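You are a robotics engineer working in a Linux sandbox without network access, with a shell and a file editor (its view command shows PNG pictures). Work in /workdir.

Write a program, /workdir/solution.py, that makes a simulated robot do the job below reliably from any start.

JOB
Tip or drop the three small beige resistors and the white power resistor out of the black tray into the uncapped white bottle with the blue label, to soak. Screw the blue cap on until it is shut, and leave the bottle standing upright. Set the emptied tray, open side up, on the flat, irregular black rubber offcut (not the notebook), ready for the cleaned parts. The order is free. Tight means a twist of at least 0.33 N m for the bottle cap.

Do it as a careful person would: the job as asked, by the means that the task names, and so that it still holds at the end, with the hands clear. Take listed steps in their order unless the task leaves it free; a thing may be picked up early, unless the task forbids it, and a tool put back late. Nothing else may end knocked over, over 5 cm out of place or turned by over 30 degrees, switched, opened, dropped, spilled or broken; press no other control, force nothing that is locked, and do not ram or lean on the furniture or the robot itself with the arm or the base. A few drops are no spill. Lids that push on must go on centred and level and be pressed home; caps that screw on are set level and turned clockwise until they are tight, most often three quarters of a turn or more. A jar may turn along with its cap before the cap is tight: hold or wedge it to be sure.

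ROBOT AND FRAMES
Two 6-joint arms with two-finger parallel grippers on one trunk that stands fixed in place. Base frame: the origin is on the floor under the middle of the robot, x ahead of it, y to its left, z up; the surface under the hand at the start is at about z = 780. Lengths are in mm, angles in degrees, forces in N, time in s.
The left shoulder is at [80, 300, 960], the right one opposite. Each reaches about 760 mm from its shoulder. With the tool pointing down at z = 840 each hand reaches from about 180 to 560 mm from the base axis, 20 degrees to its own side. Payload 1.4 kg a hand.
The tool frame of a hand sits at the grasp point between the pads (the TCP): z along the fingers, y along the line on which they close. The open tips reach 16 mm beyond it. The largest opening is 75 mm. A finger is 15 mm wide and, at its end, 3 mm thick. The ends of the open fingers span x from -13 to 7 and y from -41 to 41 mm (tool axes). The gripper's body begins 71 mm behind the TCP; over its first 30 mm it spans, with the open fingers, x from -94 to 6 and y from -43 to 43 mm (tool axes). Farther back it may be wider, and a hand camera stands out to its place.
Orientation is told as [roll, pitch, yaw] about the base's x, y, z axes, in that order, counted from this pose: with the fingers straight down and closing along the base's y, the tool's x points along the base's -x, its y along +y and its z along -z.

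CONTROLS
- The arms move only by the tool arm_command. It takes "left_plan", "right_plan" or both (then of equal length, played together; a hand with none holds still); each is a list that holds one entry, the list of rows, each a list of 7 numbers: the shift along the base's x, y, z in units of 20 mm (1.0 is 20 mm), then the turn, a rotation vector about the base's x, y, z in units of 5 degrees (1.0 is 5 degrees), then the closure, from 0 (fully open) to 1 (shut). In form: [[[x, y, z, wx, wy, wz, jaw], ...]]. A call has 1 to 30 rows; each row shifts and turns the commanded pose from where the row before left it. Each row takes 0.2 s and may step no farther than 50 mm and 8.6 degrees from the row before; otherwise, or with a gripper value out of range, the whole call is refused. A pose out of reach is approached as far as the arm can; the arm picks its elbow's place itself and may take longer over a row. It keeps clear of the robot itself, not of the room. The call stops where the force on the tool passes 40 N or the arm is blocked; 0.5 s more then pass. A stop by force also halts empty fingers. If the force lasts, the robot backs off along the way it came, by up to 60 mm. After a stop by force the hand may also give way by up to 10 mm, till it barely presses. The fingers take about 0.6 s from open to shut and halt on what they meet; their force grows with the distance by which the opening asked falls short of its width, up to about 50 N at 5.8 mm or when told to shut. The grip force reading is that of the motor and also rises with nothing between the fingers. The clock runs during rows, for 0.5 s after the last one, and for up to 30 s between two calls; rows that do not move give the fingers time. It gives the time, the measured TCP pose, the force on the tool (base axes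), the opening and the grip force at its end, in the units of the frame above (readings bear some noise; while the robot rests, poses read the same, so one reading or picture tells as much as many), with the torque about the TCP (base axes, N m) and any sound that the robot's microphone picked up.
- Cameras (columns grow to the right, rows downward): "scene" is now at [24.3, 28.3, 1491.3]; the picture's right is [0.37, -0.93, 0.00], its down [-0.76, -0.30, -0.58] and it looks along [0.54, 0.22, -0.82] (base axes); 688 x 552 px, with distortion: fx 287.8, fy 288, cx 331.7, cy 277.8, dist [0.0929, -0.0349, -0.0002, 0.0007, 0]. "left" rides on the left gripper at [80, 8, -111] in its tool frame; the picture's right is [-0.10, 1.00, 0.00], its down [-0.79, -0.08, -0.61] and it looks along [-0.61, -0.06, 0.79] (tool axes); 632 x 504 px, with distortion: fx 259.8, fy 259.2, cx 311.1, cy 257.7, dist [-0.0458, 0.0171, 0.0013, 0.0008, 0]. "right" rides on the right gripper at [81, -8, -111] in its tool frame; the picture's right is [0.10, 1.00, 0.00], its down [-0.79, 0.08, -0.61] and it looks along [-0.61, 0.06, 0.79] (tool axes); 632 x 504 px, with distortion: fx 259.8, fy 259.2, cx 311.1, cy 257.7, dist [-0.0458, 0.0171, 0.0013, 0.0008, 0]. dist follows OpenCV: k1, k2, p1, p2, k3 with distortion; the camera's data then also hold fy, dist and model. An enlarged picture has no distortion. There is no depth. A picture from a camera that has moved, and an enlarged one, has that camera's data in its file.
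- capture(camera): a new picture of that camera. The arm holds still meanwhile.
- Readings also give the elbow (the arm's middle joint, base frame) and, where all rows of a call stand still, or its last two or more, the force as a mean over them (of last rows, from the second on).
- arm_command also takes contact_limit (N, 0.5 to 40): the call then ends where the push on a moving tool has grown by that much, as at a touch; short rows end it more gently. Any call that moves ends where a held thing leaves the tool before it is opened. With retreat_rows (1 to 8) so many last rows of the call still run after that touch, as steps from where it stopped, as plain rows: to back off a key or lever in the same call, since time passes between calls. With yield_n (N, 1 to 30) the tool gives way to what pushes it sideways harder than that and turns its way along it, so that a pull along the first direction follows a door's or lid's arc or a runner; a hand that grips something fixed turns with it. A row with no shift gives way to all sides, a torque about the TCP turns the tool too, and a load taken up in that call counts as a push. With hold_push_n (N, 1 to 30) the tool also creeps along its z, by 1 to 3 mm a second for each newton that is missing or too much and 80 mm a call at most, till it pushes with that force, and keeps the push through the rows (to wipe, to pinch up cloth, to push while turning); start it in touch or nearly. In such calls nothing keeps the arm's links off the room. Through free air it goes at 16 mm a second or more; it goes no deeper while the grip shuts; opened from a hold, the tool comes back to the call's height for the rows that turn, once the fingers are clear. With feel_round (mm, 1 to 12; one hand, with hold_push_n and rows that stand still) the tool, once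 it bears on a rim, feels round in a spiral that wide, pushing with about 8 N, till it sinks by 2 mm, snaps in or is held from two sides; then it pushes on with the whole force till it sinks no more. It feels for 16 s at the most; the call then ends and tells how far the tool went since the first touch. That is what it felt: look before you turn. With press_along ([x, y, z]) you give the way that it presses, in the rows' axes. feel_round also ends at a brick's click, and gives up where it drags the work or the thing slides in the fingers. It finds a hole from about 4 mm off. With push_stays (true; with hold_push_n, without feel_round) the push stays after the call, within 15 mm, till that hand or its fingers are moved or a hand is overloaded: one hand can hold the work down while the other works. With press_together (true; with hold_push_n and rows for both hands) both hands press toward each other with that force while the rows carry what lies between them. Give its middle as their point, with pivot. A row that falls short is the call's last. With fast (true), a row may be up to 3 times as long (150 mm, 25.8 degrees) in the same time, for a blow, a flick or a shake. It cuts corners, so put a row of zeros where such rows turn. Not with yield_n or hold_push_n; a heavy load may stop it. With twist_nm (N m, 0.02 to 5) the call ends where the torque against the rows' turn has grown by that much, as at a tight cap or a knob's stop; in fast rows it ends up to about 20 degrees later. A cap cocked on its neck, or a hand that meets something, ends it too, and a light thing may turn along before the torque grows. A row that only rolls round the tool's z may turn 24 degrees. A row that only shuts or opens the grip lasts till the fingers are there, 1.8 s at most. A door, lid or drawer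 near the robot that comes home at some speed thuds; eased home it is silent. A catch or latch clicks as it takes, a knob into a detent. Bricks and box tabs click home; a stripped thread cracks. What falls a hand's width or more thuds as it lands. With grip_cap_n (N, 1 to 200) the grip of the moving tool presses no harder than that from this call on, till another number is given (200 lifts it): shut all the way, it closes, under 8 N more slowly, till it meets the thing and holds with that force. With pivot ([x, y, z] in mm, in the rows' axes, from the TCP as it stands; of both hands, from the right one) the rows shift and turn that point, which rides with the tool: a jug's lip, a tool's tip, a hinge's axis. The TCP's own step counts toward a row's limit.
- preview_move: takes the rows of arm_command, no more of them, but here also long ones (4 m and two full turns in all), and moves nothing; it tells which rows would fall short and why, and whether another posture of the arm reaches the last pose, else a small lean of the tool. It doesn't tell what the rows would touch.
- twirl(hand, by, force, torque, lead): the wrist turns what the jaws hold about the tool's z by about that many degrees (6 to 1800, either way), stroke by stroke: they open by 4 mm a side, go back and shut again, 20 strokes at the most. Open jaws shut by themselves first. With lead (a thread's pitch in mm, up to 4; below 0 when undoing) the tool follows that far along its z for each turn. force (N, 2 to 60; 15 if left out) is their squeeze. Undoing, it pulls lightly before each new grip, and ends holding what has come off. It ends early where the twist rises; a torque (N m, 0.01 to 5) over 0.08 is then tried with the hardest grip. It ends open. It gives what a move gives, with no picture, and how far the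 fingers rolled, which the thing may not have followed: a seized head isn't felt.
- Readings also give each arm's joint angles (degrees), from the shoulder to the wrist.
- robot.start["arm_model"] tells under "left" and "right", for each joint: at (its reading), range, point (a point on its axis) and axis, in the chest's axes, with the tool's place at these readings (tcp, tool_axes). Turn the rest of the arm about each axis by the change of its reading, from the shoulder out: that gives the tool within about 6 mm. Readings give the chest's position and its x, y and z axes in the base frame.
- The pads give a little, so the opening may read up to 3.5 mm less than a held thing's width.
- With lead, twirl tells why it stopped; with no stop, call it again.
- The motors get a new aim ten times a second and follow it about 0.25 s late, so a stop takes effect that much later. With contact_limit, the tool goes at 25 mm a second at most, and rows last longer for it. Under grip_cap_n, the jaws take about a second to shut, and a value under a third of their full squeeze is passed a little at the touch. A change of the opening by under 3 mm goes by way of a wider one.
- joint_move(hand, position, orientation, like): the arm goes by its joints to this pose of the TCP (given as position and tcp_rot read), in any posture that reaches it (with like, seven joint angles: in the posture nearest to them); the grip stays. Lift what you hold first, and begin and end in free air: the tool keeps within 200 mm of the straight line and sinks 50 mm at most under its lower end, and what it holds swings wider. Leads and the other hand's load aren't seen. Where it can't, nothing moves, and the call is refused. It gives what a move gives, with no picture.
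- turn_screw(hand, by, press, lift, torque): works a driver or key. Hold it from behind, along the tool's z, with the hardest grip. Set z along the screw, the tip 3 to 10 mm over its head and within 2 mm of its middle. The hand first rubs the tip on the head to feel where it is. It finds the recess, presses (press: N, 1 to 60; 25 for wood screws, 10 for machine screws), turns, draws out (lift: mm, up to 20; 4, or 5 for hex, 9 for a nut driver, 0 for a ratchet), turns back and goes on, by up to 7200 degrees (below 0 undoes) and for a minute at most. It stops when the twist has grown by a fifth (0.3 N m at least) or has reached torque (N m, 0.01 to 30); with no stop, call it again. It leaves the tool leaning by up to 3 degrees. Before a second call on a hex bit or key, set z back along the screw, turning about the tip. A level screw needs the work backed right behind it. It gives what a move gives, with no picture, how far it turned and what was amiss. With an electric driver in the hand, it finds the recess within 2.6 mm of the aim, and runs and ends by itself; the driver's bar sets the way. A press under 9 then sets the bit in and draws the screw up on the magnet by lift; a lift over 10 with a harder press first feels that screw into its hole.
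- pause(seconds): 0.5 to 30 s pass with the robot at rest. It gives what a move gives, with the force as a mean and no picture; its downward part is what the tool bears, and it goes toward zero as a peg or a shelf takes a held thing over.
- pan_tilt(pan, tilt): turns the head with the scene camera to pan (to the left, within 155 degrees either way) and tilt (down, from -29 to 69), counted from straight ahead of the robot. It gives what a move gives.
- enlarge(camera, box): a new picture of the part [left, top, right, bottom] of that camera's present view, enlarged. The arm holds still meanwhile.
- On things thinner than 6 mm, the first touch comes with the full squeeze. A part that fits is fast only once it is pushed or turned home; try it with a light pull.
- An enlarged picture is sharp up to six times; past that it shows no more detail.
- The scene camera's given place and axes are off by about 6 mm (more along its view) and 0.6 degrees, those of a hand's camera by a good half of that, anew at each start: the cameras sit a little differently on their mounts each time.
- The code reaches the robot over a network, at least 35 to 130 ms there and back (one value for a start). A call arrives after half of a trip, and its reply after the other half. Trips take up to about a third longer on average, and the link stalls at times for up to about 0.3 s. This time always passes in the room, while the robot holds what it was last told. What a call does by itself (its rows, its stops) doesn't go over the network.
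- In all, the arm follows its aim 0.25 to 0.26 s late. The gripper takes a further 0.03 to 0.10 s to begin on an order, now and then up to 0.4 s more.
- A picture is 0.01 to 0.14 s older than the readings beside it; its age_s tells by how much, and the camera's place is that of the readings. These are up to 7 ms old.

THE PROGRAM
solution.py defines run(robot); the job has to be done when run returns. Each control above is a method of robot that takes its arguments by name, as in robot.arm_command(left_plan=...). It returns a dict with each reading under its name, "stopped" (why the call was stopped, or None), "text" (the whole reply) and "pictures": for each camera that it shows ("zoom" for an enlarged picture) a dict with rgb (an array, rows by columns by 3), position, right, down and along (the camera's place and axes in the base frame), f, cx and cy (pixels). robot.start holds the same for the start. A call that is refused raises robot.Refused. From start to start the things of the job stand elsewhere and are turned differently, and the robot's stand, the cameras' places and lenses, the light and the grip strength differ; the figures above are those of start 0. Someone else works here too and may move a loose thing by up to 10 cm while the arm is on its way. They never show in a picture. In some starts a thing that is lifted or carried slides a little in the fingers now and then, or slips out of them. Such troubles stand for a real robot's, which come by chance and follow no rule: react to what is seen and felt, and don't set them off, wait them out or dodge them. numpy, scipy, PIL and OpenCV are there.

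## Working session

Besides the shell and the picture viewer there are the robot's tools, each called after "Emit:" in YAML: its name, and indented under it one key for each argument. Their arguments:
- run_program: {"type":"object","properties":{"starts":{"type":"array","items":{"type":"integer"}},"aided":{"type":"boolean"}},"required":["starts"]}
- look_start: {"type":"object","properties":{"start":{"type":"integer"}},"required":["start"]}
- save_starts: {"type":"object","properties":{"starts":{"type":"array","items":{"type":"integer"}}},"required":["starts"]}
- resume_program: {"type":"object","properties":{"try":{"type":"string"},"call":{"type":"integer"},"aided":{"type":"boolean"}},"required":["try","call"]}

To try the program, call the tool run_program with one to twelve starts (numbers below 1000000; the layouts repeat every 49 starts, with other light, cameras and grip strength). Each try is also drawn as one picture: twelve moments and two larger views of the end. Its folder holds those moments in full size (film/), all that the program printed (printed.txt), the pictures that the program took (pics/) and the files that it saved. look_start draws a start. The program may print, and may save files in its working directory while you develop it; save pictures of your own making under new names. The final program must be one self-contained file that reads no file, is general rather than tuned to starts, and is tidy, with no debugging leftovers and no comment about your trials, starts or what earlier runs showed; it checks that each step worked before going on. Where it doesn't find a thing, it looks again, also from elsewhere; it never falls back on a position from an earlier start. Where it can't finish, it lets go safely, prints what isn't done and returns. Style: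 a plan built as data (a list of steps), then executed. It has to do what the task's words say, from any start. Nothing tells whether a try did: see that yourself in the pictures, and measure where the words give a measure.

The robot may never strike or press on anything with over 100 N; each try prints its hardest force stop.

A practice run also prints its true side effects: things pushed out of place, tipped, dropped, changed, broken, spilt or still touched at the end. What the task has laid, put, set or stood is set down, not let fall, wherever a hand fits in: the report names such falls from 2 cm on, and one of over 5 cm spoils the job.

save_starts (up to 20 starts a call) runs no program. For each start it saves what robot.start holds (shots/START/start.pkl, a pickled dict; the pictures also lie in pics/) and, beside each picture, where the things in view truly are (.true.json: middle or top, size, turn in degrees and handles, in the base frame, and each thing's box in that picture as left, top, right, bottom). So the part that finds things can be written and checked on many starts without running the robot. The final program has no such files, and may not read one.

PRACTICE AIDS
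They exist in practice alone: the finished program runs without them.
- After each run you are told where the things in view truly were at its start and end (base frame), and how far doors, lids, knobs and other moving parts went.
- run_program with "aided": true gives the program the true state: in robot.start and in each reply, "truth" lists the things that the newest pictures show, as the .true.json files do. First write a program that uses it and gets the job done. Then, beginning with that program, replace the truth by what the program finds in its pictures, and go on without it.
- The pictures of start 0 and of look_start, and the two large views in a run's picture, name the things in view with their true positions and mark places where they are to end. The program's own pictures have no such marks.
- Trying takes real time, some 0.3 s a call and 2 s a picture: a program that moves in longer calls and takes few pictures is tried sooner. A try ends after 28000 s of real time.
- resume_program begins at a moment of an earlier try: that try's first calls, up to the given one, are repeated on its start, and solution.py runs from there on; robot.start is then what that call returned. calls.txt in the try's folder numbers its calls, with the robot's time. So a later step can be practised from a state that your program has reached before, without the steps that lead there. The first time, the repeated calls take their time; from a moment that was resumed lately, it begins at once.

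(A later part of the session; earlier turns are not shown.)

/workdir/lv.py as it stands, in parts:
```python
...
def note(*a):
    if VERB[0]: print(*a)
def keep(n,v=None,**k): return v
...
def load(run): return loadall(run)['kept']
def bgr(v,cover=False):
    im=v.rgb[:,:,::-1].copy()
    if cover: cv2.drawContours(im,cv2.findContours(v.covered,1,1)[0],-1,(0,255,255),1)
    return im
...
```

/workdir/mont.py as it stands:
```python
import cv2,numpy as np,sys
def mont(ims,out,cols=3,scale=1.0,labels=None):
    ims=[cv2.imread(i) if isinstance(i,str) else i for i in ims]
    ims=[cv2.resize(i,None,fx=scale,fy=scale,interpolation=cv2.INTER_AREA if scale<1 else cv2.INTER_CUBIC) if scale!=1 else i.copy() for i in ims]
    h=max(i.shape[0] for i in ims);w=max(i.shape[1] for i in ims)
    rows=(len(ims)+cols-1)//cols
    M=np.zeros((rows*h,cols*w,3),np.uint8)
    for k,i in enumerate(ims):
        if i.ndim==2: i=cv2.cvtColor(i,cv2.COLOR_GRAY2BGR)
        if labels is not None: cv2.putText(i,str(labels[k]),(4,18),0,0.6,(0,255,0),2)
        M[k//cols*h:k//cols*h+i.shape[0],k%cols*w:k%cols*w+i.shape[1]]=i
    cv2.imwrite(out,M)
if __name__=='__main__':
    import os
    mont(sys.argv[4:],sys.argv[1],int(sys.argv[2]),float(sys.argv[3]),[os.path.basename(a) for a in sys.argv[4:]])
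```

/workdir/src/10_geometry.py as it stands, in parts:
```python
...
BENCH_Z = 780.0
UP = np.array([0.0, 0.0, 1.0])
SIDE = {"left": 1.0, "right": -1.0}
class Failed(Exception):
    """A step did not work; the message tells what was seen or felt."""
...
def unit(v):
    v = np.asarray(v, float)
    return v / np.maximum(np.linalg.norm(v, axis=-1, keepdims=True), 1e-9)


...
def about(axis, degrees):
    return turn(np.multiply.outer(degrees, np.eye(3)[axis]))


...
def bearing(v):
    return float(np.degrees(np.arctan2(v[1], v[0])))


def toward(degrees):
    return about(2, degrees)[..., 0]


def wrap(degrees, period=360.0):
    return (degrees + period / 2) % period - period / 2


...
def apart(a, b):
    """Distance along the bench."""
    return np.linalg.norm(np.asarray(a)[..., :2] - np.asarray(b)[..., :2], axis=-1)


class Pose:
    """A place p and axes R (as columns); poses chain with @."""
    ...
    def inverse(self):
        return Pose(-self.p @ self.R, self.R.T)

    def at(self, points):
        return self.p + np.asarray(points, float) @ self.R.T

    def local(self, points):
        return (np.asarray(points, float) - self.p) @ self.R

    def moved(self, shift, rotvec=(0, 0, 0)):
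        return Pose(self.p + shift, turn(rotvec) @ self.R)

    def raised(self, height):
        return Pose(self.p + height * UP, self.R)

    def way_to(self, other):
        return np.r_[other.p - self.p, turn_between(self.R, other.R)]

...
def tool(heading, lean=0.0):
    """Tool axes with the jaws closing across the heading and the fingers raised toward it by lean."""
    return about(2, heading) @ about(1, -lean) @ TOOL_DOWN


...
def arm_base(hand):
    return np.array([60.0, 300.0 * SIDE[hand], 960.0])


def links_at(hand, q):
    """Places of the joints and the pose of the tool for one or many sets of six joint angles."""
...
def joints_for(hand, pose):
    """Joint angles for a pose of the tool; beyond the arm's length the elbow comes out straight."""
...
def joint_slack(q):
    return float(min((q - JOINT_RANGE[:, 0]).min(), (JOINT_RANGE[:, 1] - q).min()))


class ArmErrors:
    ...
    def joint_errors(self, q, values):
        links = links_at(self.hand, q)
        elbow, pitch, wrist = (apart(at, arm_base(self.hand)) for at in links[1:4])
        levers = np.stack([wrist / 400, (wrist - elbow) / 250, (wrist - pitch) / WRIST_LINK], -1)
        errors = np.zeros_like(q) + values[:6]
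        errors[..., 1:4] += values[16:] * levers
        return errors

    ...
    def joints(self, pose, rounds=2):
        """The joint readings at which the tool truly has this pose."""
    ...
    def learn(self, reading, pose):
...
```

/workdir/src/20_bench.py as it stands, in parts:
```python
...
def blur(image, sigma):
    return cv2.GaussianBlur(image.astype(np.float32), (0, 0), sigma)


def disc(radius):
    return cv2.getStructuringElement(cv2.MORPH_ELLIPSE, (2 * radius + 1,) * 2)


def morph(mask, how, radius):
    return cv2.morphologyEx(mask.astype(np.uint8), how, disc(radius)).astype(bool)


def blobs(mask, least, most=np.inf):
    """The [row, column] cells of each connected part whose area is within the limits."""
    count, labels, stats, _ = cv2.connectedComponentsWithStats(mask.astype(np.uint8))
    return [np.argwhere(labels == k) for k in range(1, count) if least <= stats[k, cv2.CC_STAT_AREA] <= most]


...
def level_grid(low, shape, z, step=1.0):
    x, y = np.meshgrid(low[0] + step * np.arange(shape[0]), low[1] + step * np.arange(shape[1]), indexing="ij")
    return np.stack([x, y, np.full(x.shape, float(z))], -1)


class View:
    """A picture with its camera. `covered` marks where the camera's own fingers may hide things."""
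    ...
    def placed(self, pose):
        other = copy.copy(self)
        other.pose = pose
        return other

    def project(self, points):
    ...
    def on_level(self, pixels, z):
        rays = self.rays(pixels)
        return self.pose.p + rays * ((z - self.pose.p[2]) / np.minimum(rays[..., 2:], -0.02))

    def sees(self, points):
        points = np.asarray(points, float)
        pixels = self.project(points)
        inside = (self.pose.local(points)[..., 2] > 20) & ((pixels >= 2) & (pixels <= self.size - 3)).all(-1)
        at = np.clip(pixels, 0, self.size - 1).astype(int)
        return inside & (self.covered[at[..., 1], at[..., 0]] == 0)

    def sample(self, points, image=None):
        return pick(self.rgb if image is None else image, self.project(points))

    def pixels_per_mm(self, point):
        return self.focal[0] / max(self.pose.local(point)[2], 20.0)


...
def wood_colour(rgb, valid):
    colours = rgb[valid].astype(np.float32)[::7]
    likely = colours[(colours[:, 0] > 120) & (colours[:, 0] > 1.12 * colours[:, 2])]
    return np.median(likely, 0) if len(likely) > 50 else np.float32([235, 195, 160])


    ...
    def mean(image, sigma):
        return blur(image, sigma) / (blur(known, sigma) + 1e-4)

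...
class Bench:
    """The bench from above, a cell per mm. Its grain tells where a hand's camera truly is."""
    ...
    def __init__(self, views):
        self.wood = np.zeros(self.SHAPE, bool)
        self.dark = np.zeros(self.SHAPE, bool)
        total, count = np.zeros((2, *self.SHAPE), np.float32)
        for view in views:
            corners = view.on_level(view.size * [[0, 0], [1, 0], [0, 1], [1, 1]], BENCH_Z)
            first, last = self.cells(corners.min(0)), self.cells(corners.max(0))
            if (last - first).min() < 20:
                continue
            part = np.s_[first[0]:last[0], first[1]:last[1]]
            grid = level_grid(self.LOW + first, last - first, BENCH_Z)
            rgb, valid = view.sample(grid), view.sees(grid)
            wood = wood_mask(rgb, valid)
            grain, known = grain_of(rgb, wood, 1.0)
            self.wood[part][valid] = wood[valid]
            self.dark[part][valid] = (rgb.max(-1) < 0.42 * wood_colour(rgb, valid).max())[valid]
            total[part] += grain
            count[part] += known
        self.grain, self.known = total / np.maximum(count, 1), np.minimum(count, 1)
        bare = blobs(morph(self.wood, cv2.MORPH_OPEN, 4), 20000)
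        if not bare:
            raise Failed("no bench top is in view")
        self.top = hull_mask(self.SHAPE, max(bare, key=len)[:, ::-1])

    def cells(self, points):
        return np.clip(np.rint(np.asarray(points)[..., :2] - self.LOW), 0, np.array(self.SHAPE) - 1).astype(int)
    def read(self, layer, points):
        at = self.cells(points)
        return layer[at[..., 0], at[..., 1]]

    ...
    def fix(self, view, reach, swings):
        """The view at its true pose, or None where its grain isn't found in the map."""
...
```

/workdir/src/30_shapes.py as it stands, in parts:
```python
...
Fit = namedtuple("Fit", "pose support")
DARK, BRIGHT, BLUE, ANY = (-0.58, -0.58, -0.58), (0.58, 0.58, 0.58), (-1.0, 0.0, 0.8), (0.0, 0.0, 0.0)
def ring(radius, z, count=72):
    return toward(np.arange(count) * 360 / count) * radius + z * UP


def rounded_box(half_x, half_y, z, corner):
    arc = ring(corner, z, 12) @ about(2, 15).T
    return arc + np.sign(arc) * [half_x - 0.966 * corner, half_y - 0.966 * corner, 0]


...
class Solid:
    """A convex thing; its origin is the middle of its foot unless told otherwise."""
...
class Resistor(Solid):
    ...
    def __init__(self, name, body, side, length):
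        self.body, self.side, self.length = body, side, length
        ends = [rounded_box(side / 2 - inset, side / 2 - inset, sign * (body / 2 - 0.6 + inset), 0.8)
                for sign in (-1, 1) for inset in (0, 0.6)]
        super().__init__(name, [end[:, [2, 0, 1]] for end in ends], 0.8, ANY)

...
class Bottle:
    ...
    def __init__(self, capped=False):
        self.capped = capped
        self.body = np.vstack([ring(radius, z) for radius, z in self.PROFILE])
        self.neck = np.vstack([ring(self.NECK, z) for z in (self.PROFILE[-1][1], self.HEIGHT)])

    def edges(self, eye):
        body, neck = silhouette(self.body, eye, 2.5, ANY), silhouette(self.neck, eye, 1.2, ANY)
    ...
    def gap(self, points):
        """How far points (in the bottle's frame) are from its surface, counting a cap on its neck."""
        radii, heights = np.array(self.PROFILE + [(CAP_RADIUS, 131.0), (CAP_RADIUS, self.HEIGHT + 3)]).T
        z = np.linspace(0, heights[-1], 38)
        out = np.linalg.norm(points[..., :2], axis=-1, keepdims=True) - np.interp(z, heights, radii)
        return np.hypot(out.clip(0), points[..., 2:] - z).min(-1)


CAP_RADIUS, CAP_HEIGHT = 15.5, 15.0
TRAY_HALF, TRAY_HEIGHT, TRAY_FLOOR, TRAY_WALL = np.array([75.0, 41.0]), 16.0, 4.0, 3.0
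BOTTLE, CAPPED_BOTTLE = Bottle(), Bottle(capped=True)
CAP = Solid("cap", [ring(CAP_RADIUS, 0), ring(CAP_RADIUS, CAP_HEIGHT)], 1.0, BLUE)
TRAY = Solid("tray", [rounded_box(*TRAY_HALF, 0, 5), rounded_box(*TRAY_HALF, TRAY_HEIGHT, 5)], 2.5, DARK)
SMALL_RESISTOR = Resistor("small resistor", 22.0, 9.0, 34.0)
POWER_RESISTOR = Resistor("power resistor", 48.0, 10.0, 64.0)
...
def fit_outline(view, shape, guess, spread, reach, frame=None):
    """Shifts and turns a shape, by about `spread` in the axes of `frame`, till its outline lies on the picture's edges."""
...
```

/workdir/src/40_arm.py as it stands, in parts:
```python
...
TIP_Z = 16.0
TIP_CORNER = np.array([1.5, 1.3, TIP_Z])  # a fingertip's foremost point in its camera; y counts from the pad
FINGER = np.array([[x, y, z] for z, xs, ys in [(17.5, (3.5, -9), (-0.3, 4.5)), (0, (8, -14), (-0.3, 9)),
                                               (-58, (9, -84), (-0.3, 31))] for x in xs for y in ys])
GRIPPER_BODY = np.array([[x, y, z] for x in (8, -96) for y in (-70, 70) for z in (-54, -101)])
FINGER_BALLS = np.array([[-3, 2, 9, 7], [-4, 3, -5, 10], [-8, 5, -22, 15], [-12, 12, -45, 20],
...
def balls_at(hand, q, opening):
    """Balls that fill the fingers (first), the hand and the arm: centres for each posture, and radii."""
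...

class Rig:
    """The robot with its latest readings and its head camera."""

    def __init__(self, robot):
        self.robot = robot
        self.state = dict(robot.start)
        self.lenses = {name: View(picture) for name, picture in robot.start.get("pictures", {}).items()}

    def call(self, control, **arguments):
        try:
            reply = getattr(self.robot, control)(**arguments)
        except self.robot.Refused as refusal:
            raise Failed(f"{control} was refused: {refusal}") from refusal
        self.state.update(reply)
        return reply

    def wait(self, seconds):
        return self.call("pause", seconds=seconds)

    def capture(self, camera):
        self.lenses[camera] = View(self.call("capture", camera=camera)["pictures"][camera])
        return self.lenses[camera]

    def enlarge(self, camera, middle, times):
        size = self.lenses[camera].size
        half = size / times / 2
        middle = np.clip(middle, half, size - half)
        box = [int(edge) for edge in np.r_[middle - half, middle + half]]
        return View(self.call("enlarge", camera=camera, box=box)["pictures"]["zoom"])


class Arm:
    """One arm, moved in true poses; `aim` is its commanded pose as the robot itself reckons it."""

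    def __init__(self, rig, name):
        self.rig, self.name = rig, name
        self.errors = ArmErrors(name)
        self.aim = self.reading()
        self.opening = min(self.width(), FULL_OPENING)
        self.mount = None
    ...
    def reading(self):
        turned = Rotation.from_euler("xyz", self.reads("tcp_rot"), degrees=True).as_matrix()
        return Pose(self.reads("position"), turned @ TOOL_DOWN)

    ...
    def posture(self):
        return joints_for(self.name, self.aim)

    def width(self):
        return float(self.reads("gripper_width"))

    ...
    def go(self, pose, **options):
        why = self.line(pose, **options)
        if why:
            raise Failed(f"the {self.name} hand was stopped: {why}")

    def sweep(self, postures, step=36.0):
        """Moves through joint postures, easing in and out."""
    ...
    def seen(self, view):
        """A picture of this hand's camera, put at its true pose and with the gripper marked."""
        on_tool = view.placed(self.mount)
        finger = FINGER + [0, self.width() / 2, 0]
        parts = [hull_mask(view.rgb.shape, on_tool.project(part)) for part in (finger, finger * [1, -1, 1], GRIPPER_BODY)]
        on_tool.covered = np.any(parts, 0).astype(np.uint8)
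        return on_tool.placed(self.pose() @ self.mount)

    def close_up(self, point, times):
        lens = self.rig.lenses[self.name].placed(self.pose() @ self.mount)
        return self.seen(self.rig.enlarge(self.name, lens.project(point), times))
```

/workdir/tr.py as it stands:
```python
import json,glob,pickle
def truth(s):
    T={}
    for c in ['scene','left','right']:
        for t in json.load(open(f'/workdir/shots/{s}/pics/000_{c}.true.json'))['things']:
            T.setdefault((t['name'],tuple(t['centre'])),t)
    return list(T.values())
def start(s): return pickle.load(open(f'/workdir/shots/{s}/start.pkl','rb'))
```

View /workdir/v/a.png

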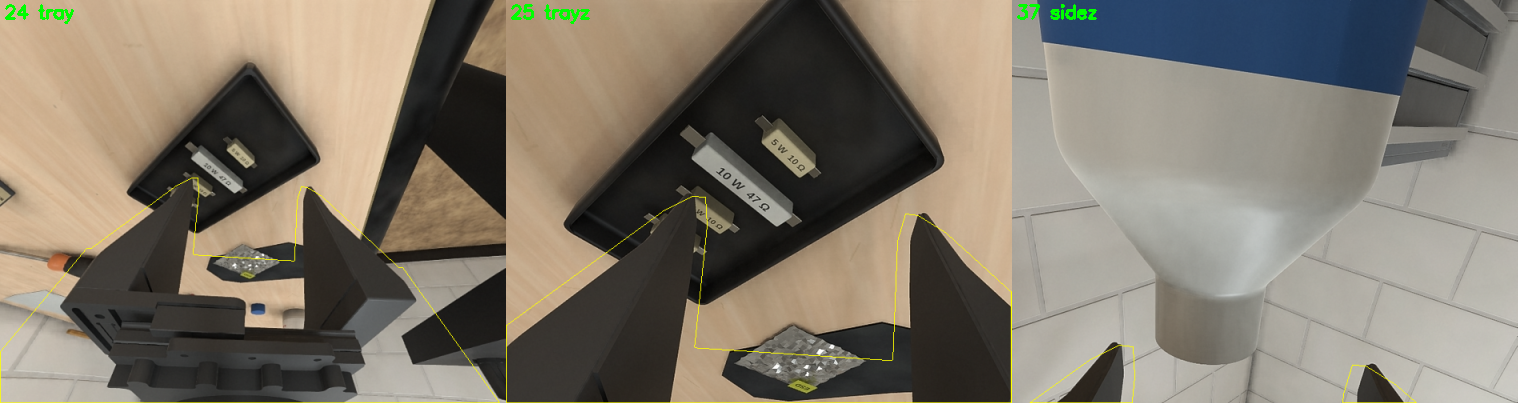

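```bash
cd /workdir && python - <<'E'
from lv import *
from tr import truth
for s in range(39):
    T={t['name']:t for t in truth(s)}
    def d(n,h): return int(apart(T[n]['centre'],arm_base(h))) if n in T else -1
    o=T.get('antistatic rubber offcut'); 
    b=T.get('empty antistatic bag')
    yaw=o['yaw'] if o else None
    n=toward(wrap(yaw+90,180)); e=np.array(o['centre'])-n*112
    print(s,'edge dir',wrap(yaw+90,180),'edge L/R',int((e-arm_base('left'))@n),int((e-arm_base('right'))@n),'bottle',d('alcohol bottle','left'),d('alcohol bottle','right'),'in',int((np.array(T['alcohol bottle']['centre'])-e)@n) if 'alcohol bottle' in T else None,'cap',d('bottle cap','left'),d('bottle cap','right'),'tray',d('screw tray','left'),d('screw tray','right'),'off',d('antistatic rubber offcut','left'),d('antistatic rubber offcut','right'),'b-c',int(apart(T['alcohol bottle']['centre'],T['bottle cap']['centre'])) if 'alcohol bottle' in T and 'bottle cap' in T else None)
E
```

```text
0 edge dir 0.0 edge L/R 283 283 bottle 458 695 in 170 cap 480 650 tray 614 493 off 455 543 b-c 68
1 edge dir -45.0 edge L/R 512 88 bottle 601 605 in 67 cap -1 -1 tray 789 343 off 634 368 b-c None
2 edge dir 0.0 edge L/R 207 207 bottle 278 583 in 59 cap 433 616 tray 744 465 off 482 398 b-c 155
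3 edge dir 0.0 edge L/R 383 383 bottle 407 663 in 18 cap 560 828 tray 722 535 off 553 607 b-c 178
4 edge dir 0.0 edge L/R 283 283 bottle 371 704 in 88 cap 461 724 tray 652 497 off 446 555 b-c 97
5 edge dir 0.0 edge L/R 290 290 bottle 426 632 in 120 cap 517 721 tray 647 464 off 508 494 b-c 103
6 edge dir 0.0 edge L/R 183 183 bottle 235 550 in 33 cap 407 545 tray 661 474 off 410 431 b-c 173
7 edge dir 0.0 edge L/R 241 241 bottle 472 658 in 215 cap 461 724 tray 680 501 off 439 488 b-c 85
8 edge dir 0.0 edge L/R 283 283 bottle 370 698 in 87 cap 461 724 tray 500 476 off 425 593 b-c 95
9 edge dir 0.0 edge L/R 283 283 bottle 384 563 in 67 cap 480 650 tray 791 451 off 570 437 b-c 111
10 edge dir -45.0 edge L/R 462 37 bottle 604 495 in 140 cap 641 436 tray 713 203 off 597 300 b-c 89
11 edge dir 0.0 edge L/R 283 283 bottle 317 578 in 17 cap 468 686 tray 543 390 off 468 527 b-c 160
12 edge dir 0.0 edge L/R 283 283 bottle 491 590 in 161 cap 480 650 tray 775 429 off 564 441 b-c 72
13 edge dir 0.0 edge L/R 233 233 bottle 368 683 in 135 cap 419 654 tray 604 473 off 427 490 b-c 78
14 edge dir 0.0 edge L/R 333 333 bottle 456 661 in 110 cap 511 757 tray 686 604 off 500 580 b-c 96
15 edge dir 0.0 edge L/R 333 333 bottle 357 664 in 22 cap 517 721 tray 685 498 off 523 551 b-c 163
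16 edge dir 0.0 edge L/R 283 283 bottle 391 645 in 100 cap 480 650 tray 663 437 off 510 481 b-c 97
17 edge dir 0.0 edge L/R 291 291 bottle 415 609 in 102 cap 517 721 tray 693 444 off 509 495 b-c 125
18 edge dir 0.0 edge L/R 283 283 bottle 395 627 in 99 cap -1 -1 tray 715 469 off 520 473 b-c None
19 edge dir -45.0 edge L/R 562 138 bottle 614 572 in 40 cap 741 494 tray 710 239 off 691 370 b-c 213
20 edge dir -45.0 edge L/R 512 88 bottle 539 438 in 27 cap -1 -1 tray 838 275 off 686 243 b-c None
21 edge dir 0.0 edge L/R 283 283 bottle 354 636 in 65 cap 468 686 tray 726 483 off 484 508 b-c 114
22 edge dir 0.0 edge L/R 295 295 bottle 397 589 in 76 cap 511 757 tray 686 520 off 484 529 b-c 172
23 edge dir -45.0 edge L/R 462 37 bottle 484 451 in 22 cap 641 436 tray 780 235 off 618 244 b-c 169
24 edge dir 0.0 edge L/R 283 283 bottle 385 660 in 98 cap 468 686 tray 632 547 off 437 571 b-c 84
25 edge dir 0.0 edge L/R 233 233 bottle 349 561 in 88 cap 419 654 tray 669 463 off 429 487 b-c 101
26 edge dir 0.0 edge L/R 283 283 bottle 390 580 in 79 cap 461 724 tray 720 558 off 493 499 b-c 144
27 edge dir 0.0 edge L/R 250 250 bottle 389 613 in 123 cap -1 -1 tray 678 376 off 477 462 b-c None
28 edge dir 0.0 edge L/R 283 283 bottle 398 721 in 115 cap 468 686 tray 565 419 off 468 526 b-c 110
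29 edge dir 0.0 edge L/R 333 333 bottle 477 735 in 143 cap 528 686 tray 648 447 off 542 531 b-c 106
30 edge dir 0.0 edge L/R 291 291 bottle 431 714 in 139 cap 511 757 tray 637 490 off 480 525 b-c 80
31 edge dir 0.0 edge L/R 333 333 bottle 488 774 in 155 cap 528 686 tray 664 510 off 508 568 b-c 143
32 edge dir 0.0 edge L/R 283 283 bottle 359 550 in 41 cap 468 686 tray 739 458 off 535 461 b-c 150
33 edge dir 0.0 edge L/R 283 283 bottle 430 807 in 138 cap 461 724 tray 455 446 off 419 606 b-c 134
34 edge dir 0.0 edge L/R 283 283 bottle 480 758 in 197 cap 468 686 tray 575 420 off 458 539 b-c 79
35 edge dir 0.0 edge L/R 233 233 bottle 355 553 in 89 cap 419 654 tray 665 471 off 423 494 b-c 106
36 edge dir 0.0 edge L/R 233 233 bottle 455 654 in 207 cap 411 694 tray 634 420 off 451 462 b-c 81
37 edge dir 0.0 edge L/R 233 233 bottle 334 603 in 89 cap 433 616 tray 611 422 off 448 466 b-c 101
38 edge dir 0.0 edge L/R 233 233 bottle 364 545 in 93 cap 433 616 tray 679 414 off 469 445 b-c 87
```

```bash
cd /workdir && python - <<'E'
s=open('src/30_shapes.py').read()
s=s.replace('''TRAY = Solid("tray", [rounded_box(*TRAY_HALF, 0, 5), rounded_box(*TRAY_HALF, TRAY_HEIGHT, 5)], 2.5, DARK)''',
'''TRAY = Solid("tray", [rounded_box(*(TRAY_HALF - inset), z, 5.65 - inset)
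                      for inset, z in [(1.25, 0.0), (0.0, 2.25), (0.0, 15.0), (1.0, TRAY_HEIGHT)]], 2.5, DARK)''')
s=s.replace('''        ends = [rounded_box(side / 2 - inset, side / 2 - inset, sign * (body / 2 - 0.6 + inset), 0.8)
                for sign in (-1, 1) for inset in (0, 0.6)]''','''        ends = [rounded_box(side / 2 - inset, side / 2 - inset, sign * (body / 2 - 0.7 + inset), 0.8 - inset)
                for sign in (-1, 1) for inset in (0.1, 0.6)]''')
open('src/30_shapes.py','w').write(s)
s=open('src/40_arm.py').read()
s=s.replace("[1.5, 1.3, TIP_Z]","[5.2, 1.8, TIP_Z]")
s=s.replace("(17.5, (3.5, -9), (-0.3, 4.5))","(16.6, (6, -6), (-0.3, 4.0))").replace("for z in (-54, -101)","for z in (-66, -101)")
s+='''
    def find_fingertips(self, stated):
        """The camera's mount that puts both fingertips where it sees them, or None against a dark background."""
        tips = (TIP_CORNER + [0, self.width() / 2, 0]) * [[1, -1, 1], [1, 1, 1]]
        view = self.rig.enlarge(self.name, self.rig.lenses[self.name].placed(stated).project([0, 0, 10]), 3).placed(stated)
        keep("tips", view, hand=self.name, width=self.width())
        found = [fingertip_in(view, tip) for tip in tips]
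        if any(pixel is None for pixel in found):
            return None

        def mount(u):
            return stated.moved(6.0 * u[:3], 0.35 * u[3:])

        fit = least_squares(lambda u: np.r_[(view.placed(mount(u)).project(tips) - found).ravel() / 0.5, u], np.zeros(6))
        note("tips", self.name, fit.x, fit.cost)
        return mount(fit.x) if fit.cost < 12 else None
'''
s=s.replace('''class Rig:''','''def fingertip_in(view, tip):
    """The pixel of the dark finger's foremost point; the view and the tip are given in the tool's frame."""
    grey = blur(view.rgb.mean(-1), 0.8)
    middle = view.project(tip)
    near = cv2.circle(np.zeros(grey.shape, np.uint8), middle.astype(int).tolist(), 75, 1, -1) > 0
    finger, behind = np.percentile(grey[near], [2, 50])
    if behind < 1.6 * finger + 15:
        return None
    pixels = max(blobs(near & (grey < (finger + behind) / 2), 1), key=len)[:, ::-1]
    rays = view.rays(pixels)
    lead = view.focal[0] * np.arctan2(rays[:, 0], rays[:, 2])
    apex = pixels[lead > lead.max() - 2].mean(0)
    pointed = 120 < np.sum(lead > lead.max() - 20) < 650
    return apex if pointed and np.linalg.norm(apex - middle) < 62 else None


class Rig:''')
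open('src/40_arm.py','w').write(s)
E
cat > t5.py <<'E'
from lv import *
ims=[]
for run in ['7.0','7.16']:
    L=load(run)
    for l in L:
        if l['name']=='tips' and l['width']>70:
            st=l['tool'].inverse()@l['view'].pose; v=l['view'].placed(st)
            tips = (TIP_CORNER + [0, l['width'] / 2, 0]) * [[1, -1, 1], [1, 1, 1]]
            found=[fingertip_in(v,t) for t in tips]
            mount=lambda u: st.moved(6*u[:3],.35*u[3:])
            fit = least_squares(lambda u: np.r_[(v.placed(mount(u)).project(tips) - found).ravel() / 0.5, u], np.zeros(6)); print(fit.x,fit.cost)
    for k in [17,25,24]:
        a=Arm.__new__(Arm);a.mount=mount(fit.x);a.width=lambda:L[k].get('width',75);a.pose=lambda:Pose([0,0,0])
        v=a.seen(L[k]['view']);im=bgr(v,True)
        for sg in(-1,1):
            for x in range(-15,11,5):
                for z in range(-15,16,5): cv2.circle(im,v.project([x,sg*a.width()/2,z]).round().astype(int).tolist(),1,(0,0,255) if x*z else (0,255,0),-1)
        ims.append(im)
mont(ims,'v/a.png',3,.8)
E
python t5.py
```

```text
[ 0.04 -0.12  0.74  0.18  0.06 -0.27] 0.34285790485407225
[-0.4   0.16  0.52 -0.1  -0.01  0.14] 0.24149580114909264
[ 0.04  0.31 -0.15 -0.31 -0.01  0.43] 0.21365508473718428
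[-1.12  0.05  1.91 -0.12  0.    0.25] 2.4937649426639426
```

View /workdir/v/a.png

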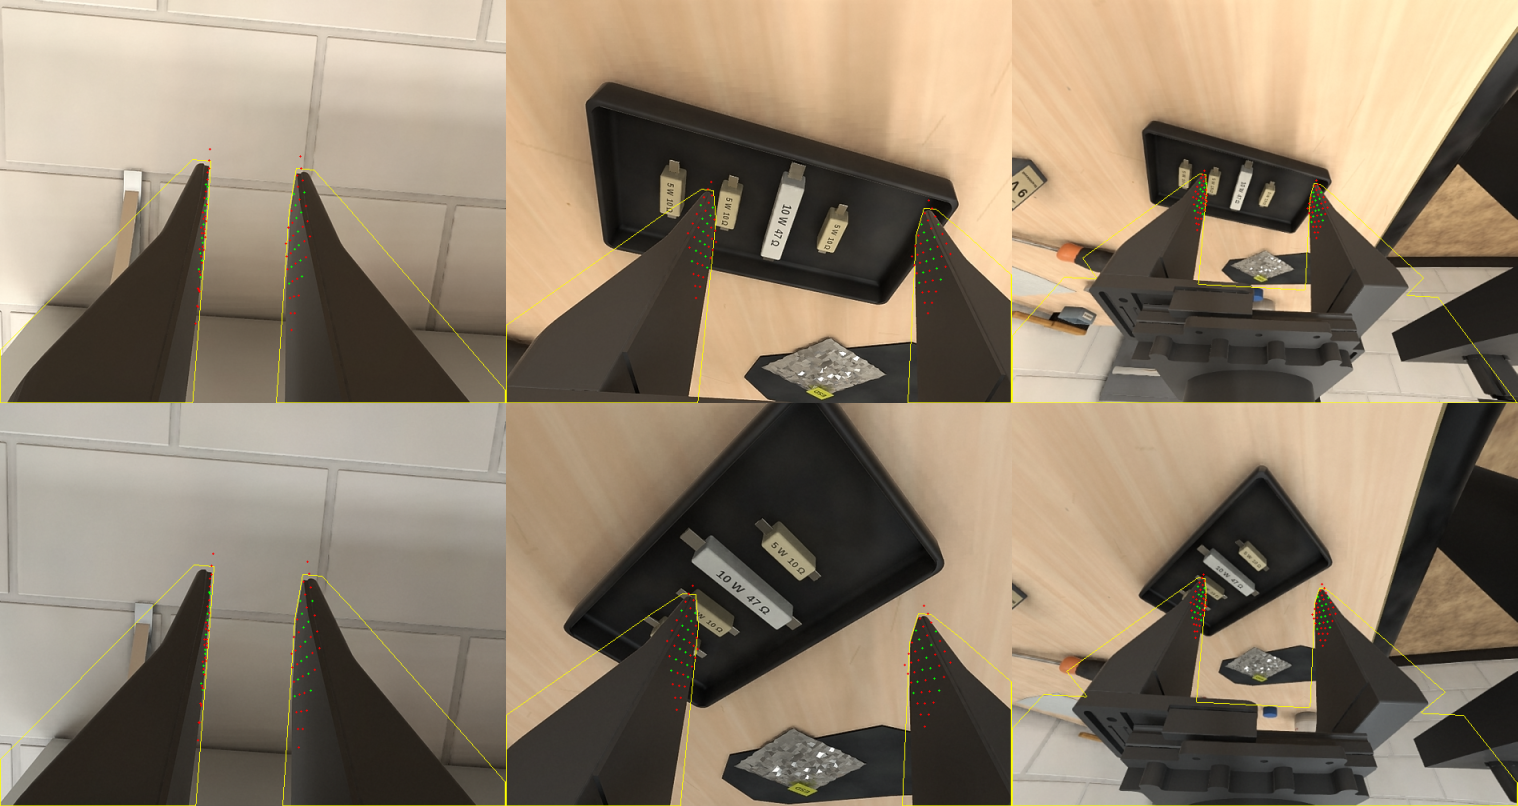

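```bash
cd /workdir && python - <<'E'
s=open('src/40_arm.py').read()
a=s.index('    def enlarge(self'); b=s.index('class Arm:')
s=s[:a]+'''    def enlarge(self, camera, pixels):
        """An enlarged picture that takes in these pixels of the camera's view."""
        size = self.lenses[camera].size
        low, high = np.clip([pixels.min(0), pixels.max(0)], 0, size)
        half = size / 2 * np.clip(((high - low) / size).max(), 1 / 6, 0.8)
        middle = np.clip((low + high) / 2, half, size - half)
        box = [int(edge) for edge in np.r_[middle - half, middle + half]]
        return View(self.call("enlarge", camera=camera, box=box)["pictures"]["zoom"])


'''+s[b:]
s=s.replace('''    def close_up(self, point, times):
        lens = self.rig.lenses[self.name].placed(self.pose() @ self.mount)
        return self.seen(self.rig.enlarge(self.name, lens.project(point), times))''','''    def close_up(self, points):
        lens = self.rig.lenses[self.name].placed(self.pose() @ self.mount)
        return self.seen(self.rig.enlarge(self.name, lens.project(points)))''')
s=s.replace('''self.rig.lenses[self.name].placed(stated).project([0, 0, 10]), 3).placed(stated)''','''self.rig.lenses[self.name].placed(stated).project(tips * [1, 1.5, 1])).placed(stated)''')
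s=s.replace("(16.6, (6, -6), (-0.3, 4.0))","(16.6, (6, -10.5), (-0.3, 4.0))")
open('src/40_arm.py','w').write(s)
s=open('src/30_shapes.py').read()
s=s.replace('''        self.neck = np.vstack([ring(self.NECK, z) for z in (self.PROFILE[-1][1], self.HEIGHT)])
''','''        self.neck = np.vstack([ring(self.NECK, z) for z in (self.PROFILE[-1][1], self.HEIGHT)])
        self.corners = np.vstack([self.body, self.neck])
''')
open('src/30_shapes.py','w').write(s)
E
cat > src/35_finding.py <<'E'
# ---------------------------------------------------------------- where things may be in a picture

def blue_spots(view, height):
    """Middles of the blue spots of a cap's or a label's size, taken to be this high over the bench."""
    wood = wood_colour(view.rgb, view.covered == 0)
    red, green, blue = np.moveaxis(blur(view.rgb, 0.7) * [235, 200, 165] / wood, -1, 0)
    spots = []
    for cells in blobs((blue > 1.35 * red + 12) & (blue > 1.1 * green) & (view.covered == 0), 6):
        spot = view.on_level(cells.mean(0)[::-1], BENCH_Z + height)
        if 60 < len(cells) / view.pixels_per_mm(spot) ** 2 < 3000:
            spots.append(spot - height * UP)
    return spots


def cap_guesses(view):
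    return [Pose(spot) for spot in blue_spots(view, CAP_HEIGHT / 2)]


def bottle_guesses(view):
    return [Pose(spot + 0.85 * Bottle.RADIUS * toward(bearing(spot - view.pose.p)))
            for spot in blue_spots(view, np.mean(Bottle.BAND))]


def tray_guesses(view):
    """The places where a dark frame of the tray's size lies in lighter surroundings."""
    step, half = 3.0, 34
    grid = level_grid(Bench.LOW, np.array(Bench.SHAPE) // 3, BENCH_Z + TRAY_HEIGHT / 2, step)
    rgb, valid = view.sample(grid), view.sees(grid)
    dark = np.where(valid, rgb.max(-1) < 0.42 * wood_colour(rgb, valid).max(), 0.5).astype(np.float32)
    yaws, scores = np.arange(0, 180, 6), []
    for yaw in yaws:
        around = level_grid([-half * step] * 2, [2 * half + 1] * 2, 0, step) @ about(2, yaw)
        out = (abs(around[..., :2]) - TRAY_HALF).max(-1)
        rim, beyond = (out > -10) & (out < 0), (out > 5) & (out < 15)
        scores.append(cv2.filter2D(dark, -1, rim / rim.sum() - beyond / beyond.sum()))
    best = np.max(scores, 0)
    peaks = blobs((best == cv2.dilate(best, disc(10))) & (best > 0.5), 1)
    cells = sorted((tuple(peak[0]) for peak in peaks), key=lambda cell: -best[cell])
    return [Pose(grid[cell] - TRAY_HEIGHT / 2 * UP, about(2, yaws[np.argmax([score[cell] for score in scores])]))
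            for cell in cells[:4]]


def resistors_in(view, tray):
    """The kinds and poses of the resistors that lie in the tray."""
    inner = TRAY_HALF - TRAY_WALL - 1
    grid = tray.at(level_grid(-inner, (4 * inner).astype(int), TRAY_FLOOR + 8, 0.5))
    grey, valid = blur(view.sample(grid).max(-1), 1.0), view.sees(grid)
    light = morph(valid & (grey > 0.45 * wood_colour(view.rgb, view.covered == 0).max()), cv2.MORPH_CLOSE, 3)
    found = []
    for cells in blobs(morph(light, cv2.MORPH_OPEN, 5), 300):
        points = grid[cells[:, 0], cells[:, 1]]
        axis = np.linalg.svd(points - points.mean(0), full_matrices=False)[2][0]
        kind = POWER_RESISTOR if np.ptp(points @ axis) > 40 else SMALL_RESISTOR
        guess = Pose(points.mean(0) + (kind.side / 2 - 8) * UP, about(2, bearing(axis)))
        fit = fit_outline(view, kind, guess, [4, 4, 0.1, 0.1, 0.1, 8], 4)
        note("   resistor", kind.name, fit)
        if fit.support > 0.5:
            found.append((kind, fit.pose))
    return found


GUESSES = {"tray": tray_guesses, "bottle": bottle_guesses, "cap": cap_guesses}


E
cat > src/50_cell.py <<'E'
# ---------------------------------------------------------------- looking and getting about

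HEAD = dict(pan=-10, tilt=60)
TUCKED = np.array([0.0, 0.0, 85.0, 60.0, 90.0, 0.0])
PARKED = np.array([-95.0, -10.0, 90.0, 40.0, 90.0, 0.0])
FACING_WALL = np.array([0.0, -10.0, 90.0, 30.0, 90.0, 0.0])
LEAST_SUPPORT = {"tray": 0.8, "bottle": 0.5, "cap": 0.7, "small resistor": 0.6, "power resistor": 0.6}


def swung(posture, swing):
    return np.r_[swing, posture[1:]]


def surroundings(shape, pose, margin):
    return pose.at(shape.corners + margin * unit(shape.corners - shape.corners.mean(0)))


class Cell:
    """The robot at its bench: what it knows of the things there, and how it sees and moves among them."""

    def __init__(self, robot):
        self.rig = Rig(robot)
        self.arms = {name: Arm(self.rig, name) for name in SIDE}
        self.bench = None
        self.head_error = 0.0
        self.places = {}

    def other(self, arm):
        return self.arms["left" if arm.name == "right" else "right"]

    def clearance(self, arm, postures):
        """The room that the arm has left at each posture."""
        centres, radii = balls_at(arm.name, postures, arm.width())
        gaps = [centres[..., 2] - BENCH_Z - TRAY_HEIGHT - 15]
        if "bottle" in self.places:
            gaps.append(BOTTLE.gap(self.places["bottle"].local(centres)))
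        other = self.other(arm)
        theirs, their_radii = balls_at(other.name, joints_for(other.name, other.pose()), other.width())
        gaps.append((np.linalg.norm(centres[:, :, None] - theirs[0], axis=-1) - their_radii).min(-1))
        return (np.min(gaps, 0) - radii).min(1)

    def route(self, arm, goal):
        """Postures that lead to the goal with room to spare; tries ever wider detours."""
        start, draw = arm.posture(), np.random.default_rng(1)
        best, least = None, np.inf
        for k in range(250):
            size = min(k / 60, 1.5)
            detours = size * (draw.normal(size=(2, 6)) * [8, 12, 12, 15, 5, 10] + [0, -16, 0, 8, 0, 0])
            corners = [start, start + detours[0], goal + detours[1], goal]
            q = np.vstack([np.linspace(a, b, n) for a, b, n in zip(corners, corners[1:], (10, 40, 10))])
            if k and min(map(joint_slack, corners[1:3])) < 3:
                continue
            q += arm.errors.joint_errors(q, arm.errors.values)
            room = self.clearance(arm, q)
            gone = np.r_[0, np.cumsum(np.linalg.norm(np.diff(links_at(arm.name, q).p, axis=0), axis=1))]
            wanted = np.minimum(35, np.minimum(room[0] + 0.2 * gone, room[-1] + 0.2 * (gone[-1] - gone)) - 3)
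            if (wanted - room).max() < least:
                best, least = corners[1:], (wanted - room).max()
            if least <= 0:
                break
        note("   route", arm.name, k, least, goal)
        if least > 12:
            raise Failed(f"the {arm.name} arm has no free way to where it is needed")
        return best

    def travel(self, arm, pose, step=36.0):
        goal = arm.errors.joints(pose)
        if joint_slack(goal) < 0.5:
            raise Failed(f"the {arm.name} arm does not reach {pose.p.round()}")
        arm.sweep(self.route(arm, goal), step)

    def park(self, arm):
        if abs(arm.posture() - PARKED).max() > 5:
            arm.sweep([*self.route(arm, swung(TUCKED, arm.posture()[0])), PARKED])

    def wide_view(self, camera):
        """A camera's whole view at its true pose; a hand's camera also teaches the arm its errors."""
        if camera == "scene":
            view = self.rig.capture(camera)
            return keep("scene", view.placed(view.pose.raised(-self.head_error)))
        arm = self.arms[camera]
        self.rig.wait(0.8)
        view = arm.seen(self.rig.capture(camera))
        fixed = self.bench.fix(view, 25, [[0, 0, 0]]) if arm.errors.samples else None
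        fixed = fixed or self.bench.fix(view, 65, [swing * UP for swing in (0, 3.5, -3.5, 7, -7)])
        if fixed:
            note("   fix", camera, arm.pose().way_to(fixed.pose @ arm.mount.inverse()))
            arm.errors.learn(arm.reading(), fixed.pose @ arm.mount.inverse())
        else:
            note("   NO FIX")
        return keep("wide", fixed or view, tool=arm.pose(), reading=arm.reading(), hand=camera, fixed=bool(fixed))

    def close_view(self, camera, points):
        if camera != "scene":
            return self.arms[camera].close_up(points)
        lens = self.rig.lenses[camera]
        view = self.rig.enlarge(camera, lens.placed(lens.pose.raised(-self.head_error)).project(points))
        return view.placed(view.pose.raised(-self.head_error))

    def examine(self, camera, shape, guess, doubt, free_height=0.5):
        """The pose of a thing that rests within about `doubt` mm of the guess, or None."""
        view = self.close_view(camera, surroundings(shape, guess, 8 + doubt))
        reach = min(doubt, 0.25 * np.ptp(shape.corners, axis=0)[:2].min() + 1)
        starts = [guess] + [guess.moved(shift) for shift in ring(0.7 * doubt, 0, 6)]
        best = Fit(guess, 0.0)
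        for start in starts:
            fit = fit_outline(view, shape, start, [doubt, doubt, free_height, 0.2, 0.2, 5], reach)
            best = max(best, fit, key=lambda each: each.support)
            if best.support > 0.93:
                break
        note("   examine", camera, shape.name, guess.way_to(best.pose), best.support)
        keep(shape.name, view, fit=best.pose, support=best.support, camera=camera)
        return best.pose if best.support > LEAST_SUPPORT[shape.name] else None

    def spot(self, camera, shape):
        """Seeks a thing in all of a camera's present view."""
        view = self.wide_view(camera)
        guesses = [guess for guess in GUESSES[shape.name](view) if self.bench.read(self.bench.near_top, guess.p)]
        last = self.places.get(shape.name, Pose([350, 0, BENCH_Z]))
        for guess in sorted(guesses, key=lambda each: apart(each.p, last.p))[:5]:
            pose = self.examine(camera, shape, guess, 12)
            if pose:
                return pose
        return None

    def lookouts(self, arm, target):
        """High poses from which a hand's camera sees the target and the bench around it."""
        base = arm_base(arm.name)
        heading = bearing(target - base)
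        return [Pose(base + radius * toward(heading + aside) + 40 * UP, tool(heading + turned, lean))
                for radius, aside, turned, lean in [(390, 0, 0, 15), (430, -18, 25, 25), (430, 18, -25, 25)]]

    def find(self, shape):
        """Looks for a thing from the head, then from both hands."""
        for arm in self.arms.values():
            self.park(arm)
        pose = self.spot("scene", shape)
        target = self.places.get(shape.name, self.places.get("bottle", Pose([480, 0, BENCH_Z]))).p
        for arm in sorted(self.arms.values(), key=lambda each: apart(arm_base(each.name), target)):
            for lookout in self.lookouts(arm, target):
                if pose is None:
                    self.travel(arm, lookout)
                    pose = self.spot(arm.name, shape)
            self.park(arm)
        if pose is None:
            raise Failed(f"the {shape.name} is not to be seen")
        self.places[shape.name] = pose
        note("found", shape.name, pose)
        return pose

    def clear_the_view(self):
        self.rig.call("pan_tilt", **HEAD)
        for arm in self.arms.values():
            arm.go(arm.pose().raised(95))
            arm.sweep([swung(TUCKED, arm.posture()[0]), PARKED])

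    def map_bench(self):
        """Maps the bench; the tray's known size tells how far the head camera's height is off."""
        self.wide_view("scene")
        tiles = [keep("map", self.close_view("scene", [x, y, BENCH_Z] + rounded_box(140, 185, 0, 1)))
                 for x, y in [(200, -500), (430, -330), (430, 0), (430, 330), (660, -330), (660, 0), (660, 330)]]
        self.bench = Bench(tiles)
        tray = self.spot("scene", TRAY)
        tray = tray and self.examine("scene", TRAY, tray, 12, free_height=20)
        if tray:
            error = tray.p[2] - BENCH_Z
            self.head_error += error
            self.bench = Bench([tile.placed(tile.pose.raised(-error)) for tile in tiles])

    def calibrate(self, name):
        """Finds where the hand's camera sits against its fingers, and a first measure of the arm's errors."""
        arm, mounts = self.arms[name], []
        for swing in (-45, -20, 0, 20, -70, -95):
            arm.sweep([swung(FACING_WALL, swing)])
            self.rig.wait(0.8)
            mount = arm.find_fingertips(arm.reading().inverse() @ self.rig.capture(name).pose)
            if mount and any(np.linalg.norm(mount.local(TIP_CORNER) - each.local(TIP_CORNER)) < 0.8 for each in mounts):
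                arm.mount = mount
                break
            mounts += [mount] if mount else []
        else:
            raise Failed(f"the {name} camera does not make out its fingertips")
        target = min(self.places.values(), key=lambda each: apart(each.p, arm_base(name))).p
        for lookout in self.lookouts(arm, target):
            self.travel(arm, lookout)
            self.wide_view(name)
        self.park(arm)
        if not arm.errors.samples:
            raise Failed(f"the {name} camera does not recognise the bench")


E
python - <<'E'
s=open('/workdir/src/20_bench.py').read()
s=s.replace('''max(bare, key=len)[:, ::-1])
''','''max(bare, key=len)[:, ::-1])
        self.near_top = morph(self.top, cv2.MORPH_DILATE, 15)
''')
open('/workdir/src/20_bench.py','w').write(s)
E
cat > t6.py <<'E'
from lv import *
from tr import truth,start
for s in range(39):
    T={t['name']:t for t in truth(s)}; v=View(start(s)['pictures']['scene']); o=[]
    for n,k in [('screw tray','tray'),('alcohol bottle','bottle'),('bottle cap','cap')]:
        t=time.time();G=[g for g in GUESSES[k](v) if 100<g.p[0]<900 and abs(g.p[1])<750]
        d=[apart(g.p,T[n]['centre']) for g in G] if n in T else []
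        o.append(f"{k} n={len(G)} "+(f"i={np.argmin(d)} d={min(d):.0f}" if d else '-'))
    print(s,' | '.join(o))
E
python t6.py
```

```text
0 tray n=4 i=0 d=7 | bottle n=1 i=0 d=71 | cap n=1 i=0 d=8
1 tray n=4 i=0 d=21 | bottle n=2 i=1 d=22 | cap n=2 -
2 tray n=4 i=0 d=5 | bottle n=3 i=2 d=2 | cap n=3 i=1 d=4
3 tray n=4 i=0 d=9 | bottle n=2 i=1 d=135 | cap n=2 i=1 d=11
4 tray n=3 i=0 d=8 | bottle n=2 i=0 d=79 | cap n=2 i=0 d=7
5 tray n=4 i=0 d=2 | bottle n=1 i=0 d=6 | cap n=1 i=0 d=83
6 tray n=3 i=0 d=4 | bottle n=3 i=2 d=4 | cap n=3 i=1 d=4
7 tray n=4 i=0 d=10 | bottle n=3 i=1 d=8 | cap n=3 i=2 d=9
8 tray n=4 i=0 d=11 | bottle n=2 i=1 d=66 | cap n=2 i=1 d=14
9 tray n=4 i=0 d=3 | bottle n=3 i=2 d=6 | cap n=3 i=1 d=5
10 tray n=4 i=2 d=551 | bottle n=2 i=0 d=12 | cap n=2 i=1 d=14
11 tray n=3 i=0 d=16 | bottle n=1 i=0 d=148 | cap n=1 i=0 d=20
12 tray n=4 i=0 d=3 | bottle n=3 i=1 d=6 | cap n=3 i=2 d=4
13 tray n=3 i=0 d=13 | bottle n=2 i=0 d=8 | cap n=2 i=1 d=11
14 tray n=4 i=0 d=13 | bottle n=3 i=2 d=15 | cap n=3 i=1 d=19
15 tray n=4 i=0 d=2 | bottle n=1 i=0 d=137 | cap n=2 i=0 d=4
16 tray n=4 i=0 d=16 | bottle n=2 i=1 d=11 | cap n=2 i=0 d=14
17 tray n=4 i=0 d=11 | bottle n=2 i=1 d=3 | cap n=2 i=0 d=14
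18 tray n=4 i=0 d=5 | bottle n=1 i=0 d=13 | cap n=1 -
19 tray n=4 i=0 d=6 | bottle n=2 i=0 d=2 | cap n=2 i=1 d=3
20 tray n=4 i=0 d=8 | bottle n=1 i=0 d=157 | cap n=1 -
21 tray n=4 i=0 d=8 | bottle n=1 i=0 d=92 | cap n=1 i=0 d=12
22 tray n=4 i=0 d=2 | bottle n=3 i=2 d=3 | cap n=3 i=1 d=3
23 tray n=4 i=2 d=308 | bottle n=2 i=1 d=10 | cap n=2 i=0 d=11
24 tray n=3 i=0 d=2 | bottle n=2 i=1 d=6 | cap n=2 i=0 d=7
25 tray n=4 i=0 d=16 | bottle n=2 i=1 d=16 | cap n=2 i=0 d=21
26 tray n=4 i=0 d=1 | bottle n=3 i=2 d=5 | cap n=3 i=1 d=2
27 tray n=4 i=0 d=22 | bottle n=1 i=0 d=5 | cap n=1 -
28 tray n=3 i=0 d=4 | bottle n=1 i=0 d=107 | cap n=1 i=0 d=5
29 tray n=4 i=0 d=10 | bottle n=1 i=0 d=118 | cap n=1 i=0 d=10
30 tray n=4 i=0 d=5 | bottle n=3 i=2 d=11 | cap n=3 i=1 d=7
31 tray n=4 i=0 d=6 | bottle n=1 i=0 d=155 | cap n=1 i=0 d=6
32 tray n=3 i=0 d=10 | bottle n=2 i=1 d=129 | cap n=2 i=1 d=6
33 tray n=4 i=0 d=8 | bottle n=2 i=0 d=143 | cap n=2 i=0 d=10
34 tray n=3 i=0 d=6 | bottle n=1 i=0 d=99 | cap n=1 i=0 d=5
35 tray n=4 i=0 d=6 | bottle n=2 i=1 d=9 | cap n=2 i=0 d=4
36 tray n=4 i=0 d=8 | bottle n=2 i=1 d=83 | cap n=2 i=1 d=10
37 tray n=4 i=0 d=10 | bottle n=1 i=0 d=99 | cap n=1 i=0 d=10
38 tray n=4 i=0 d=18 | bottle n=1 i=0 d=730 | cap n=1 i=0 d=775
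```

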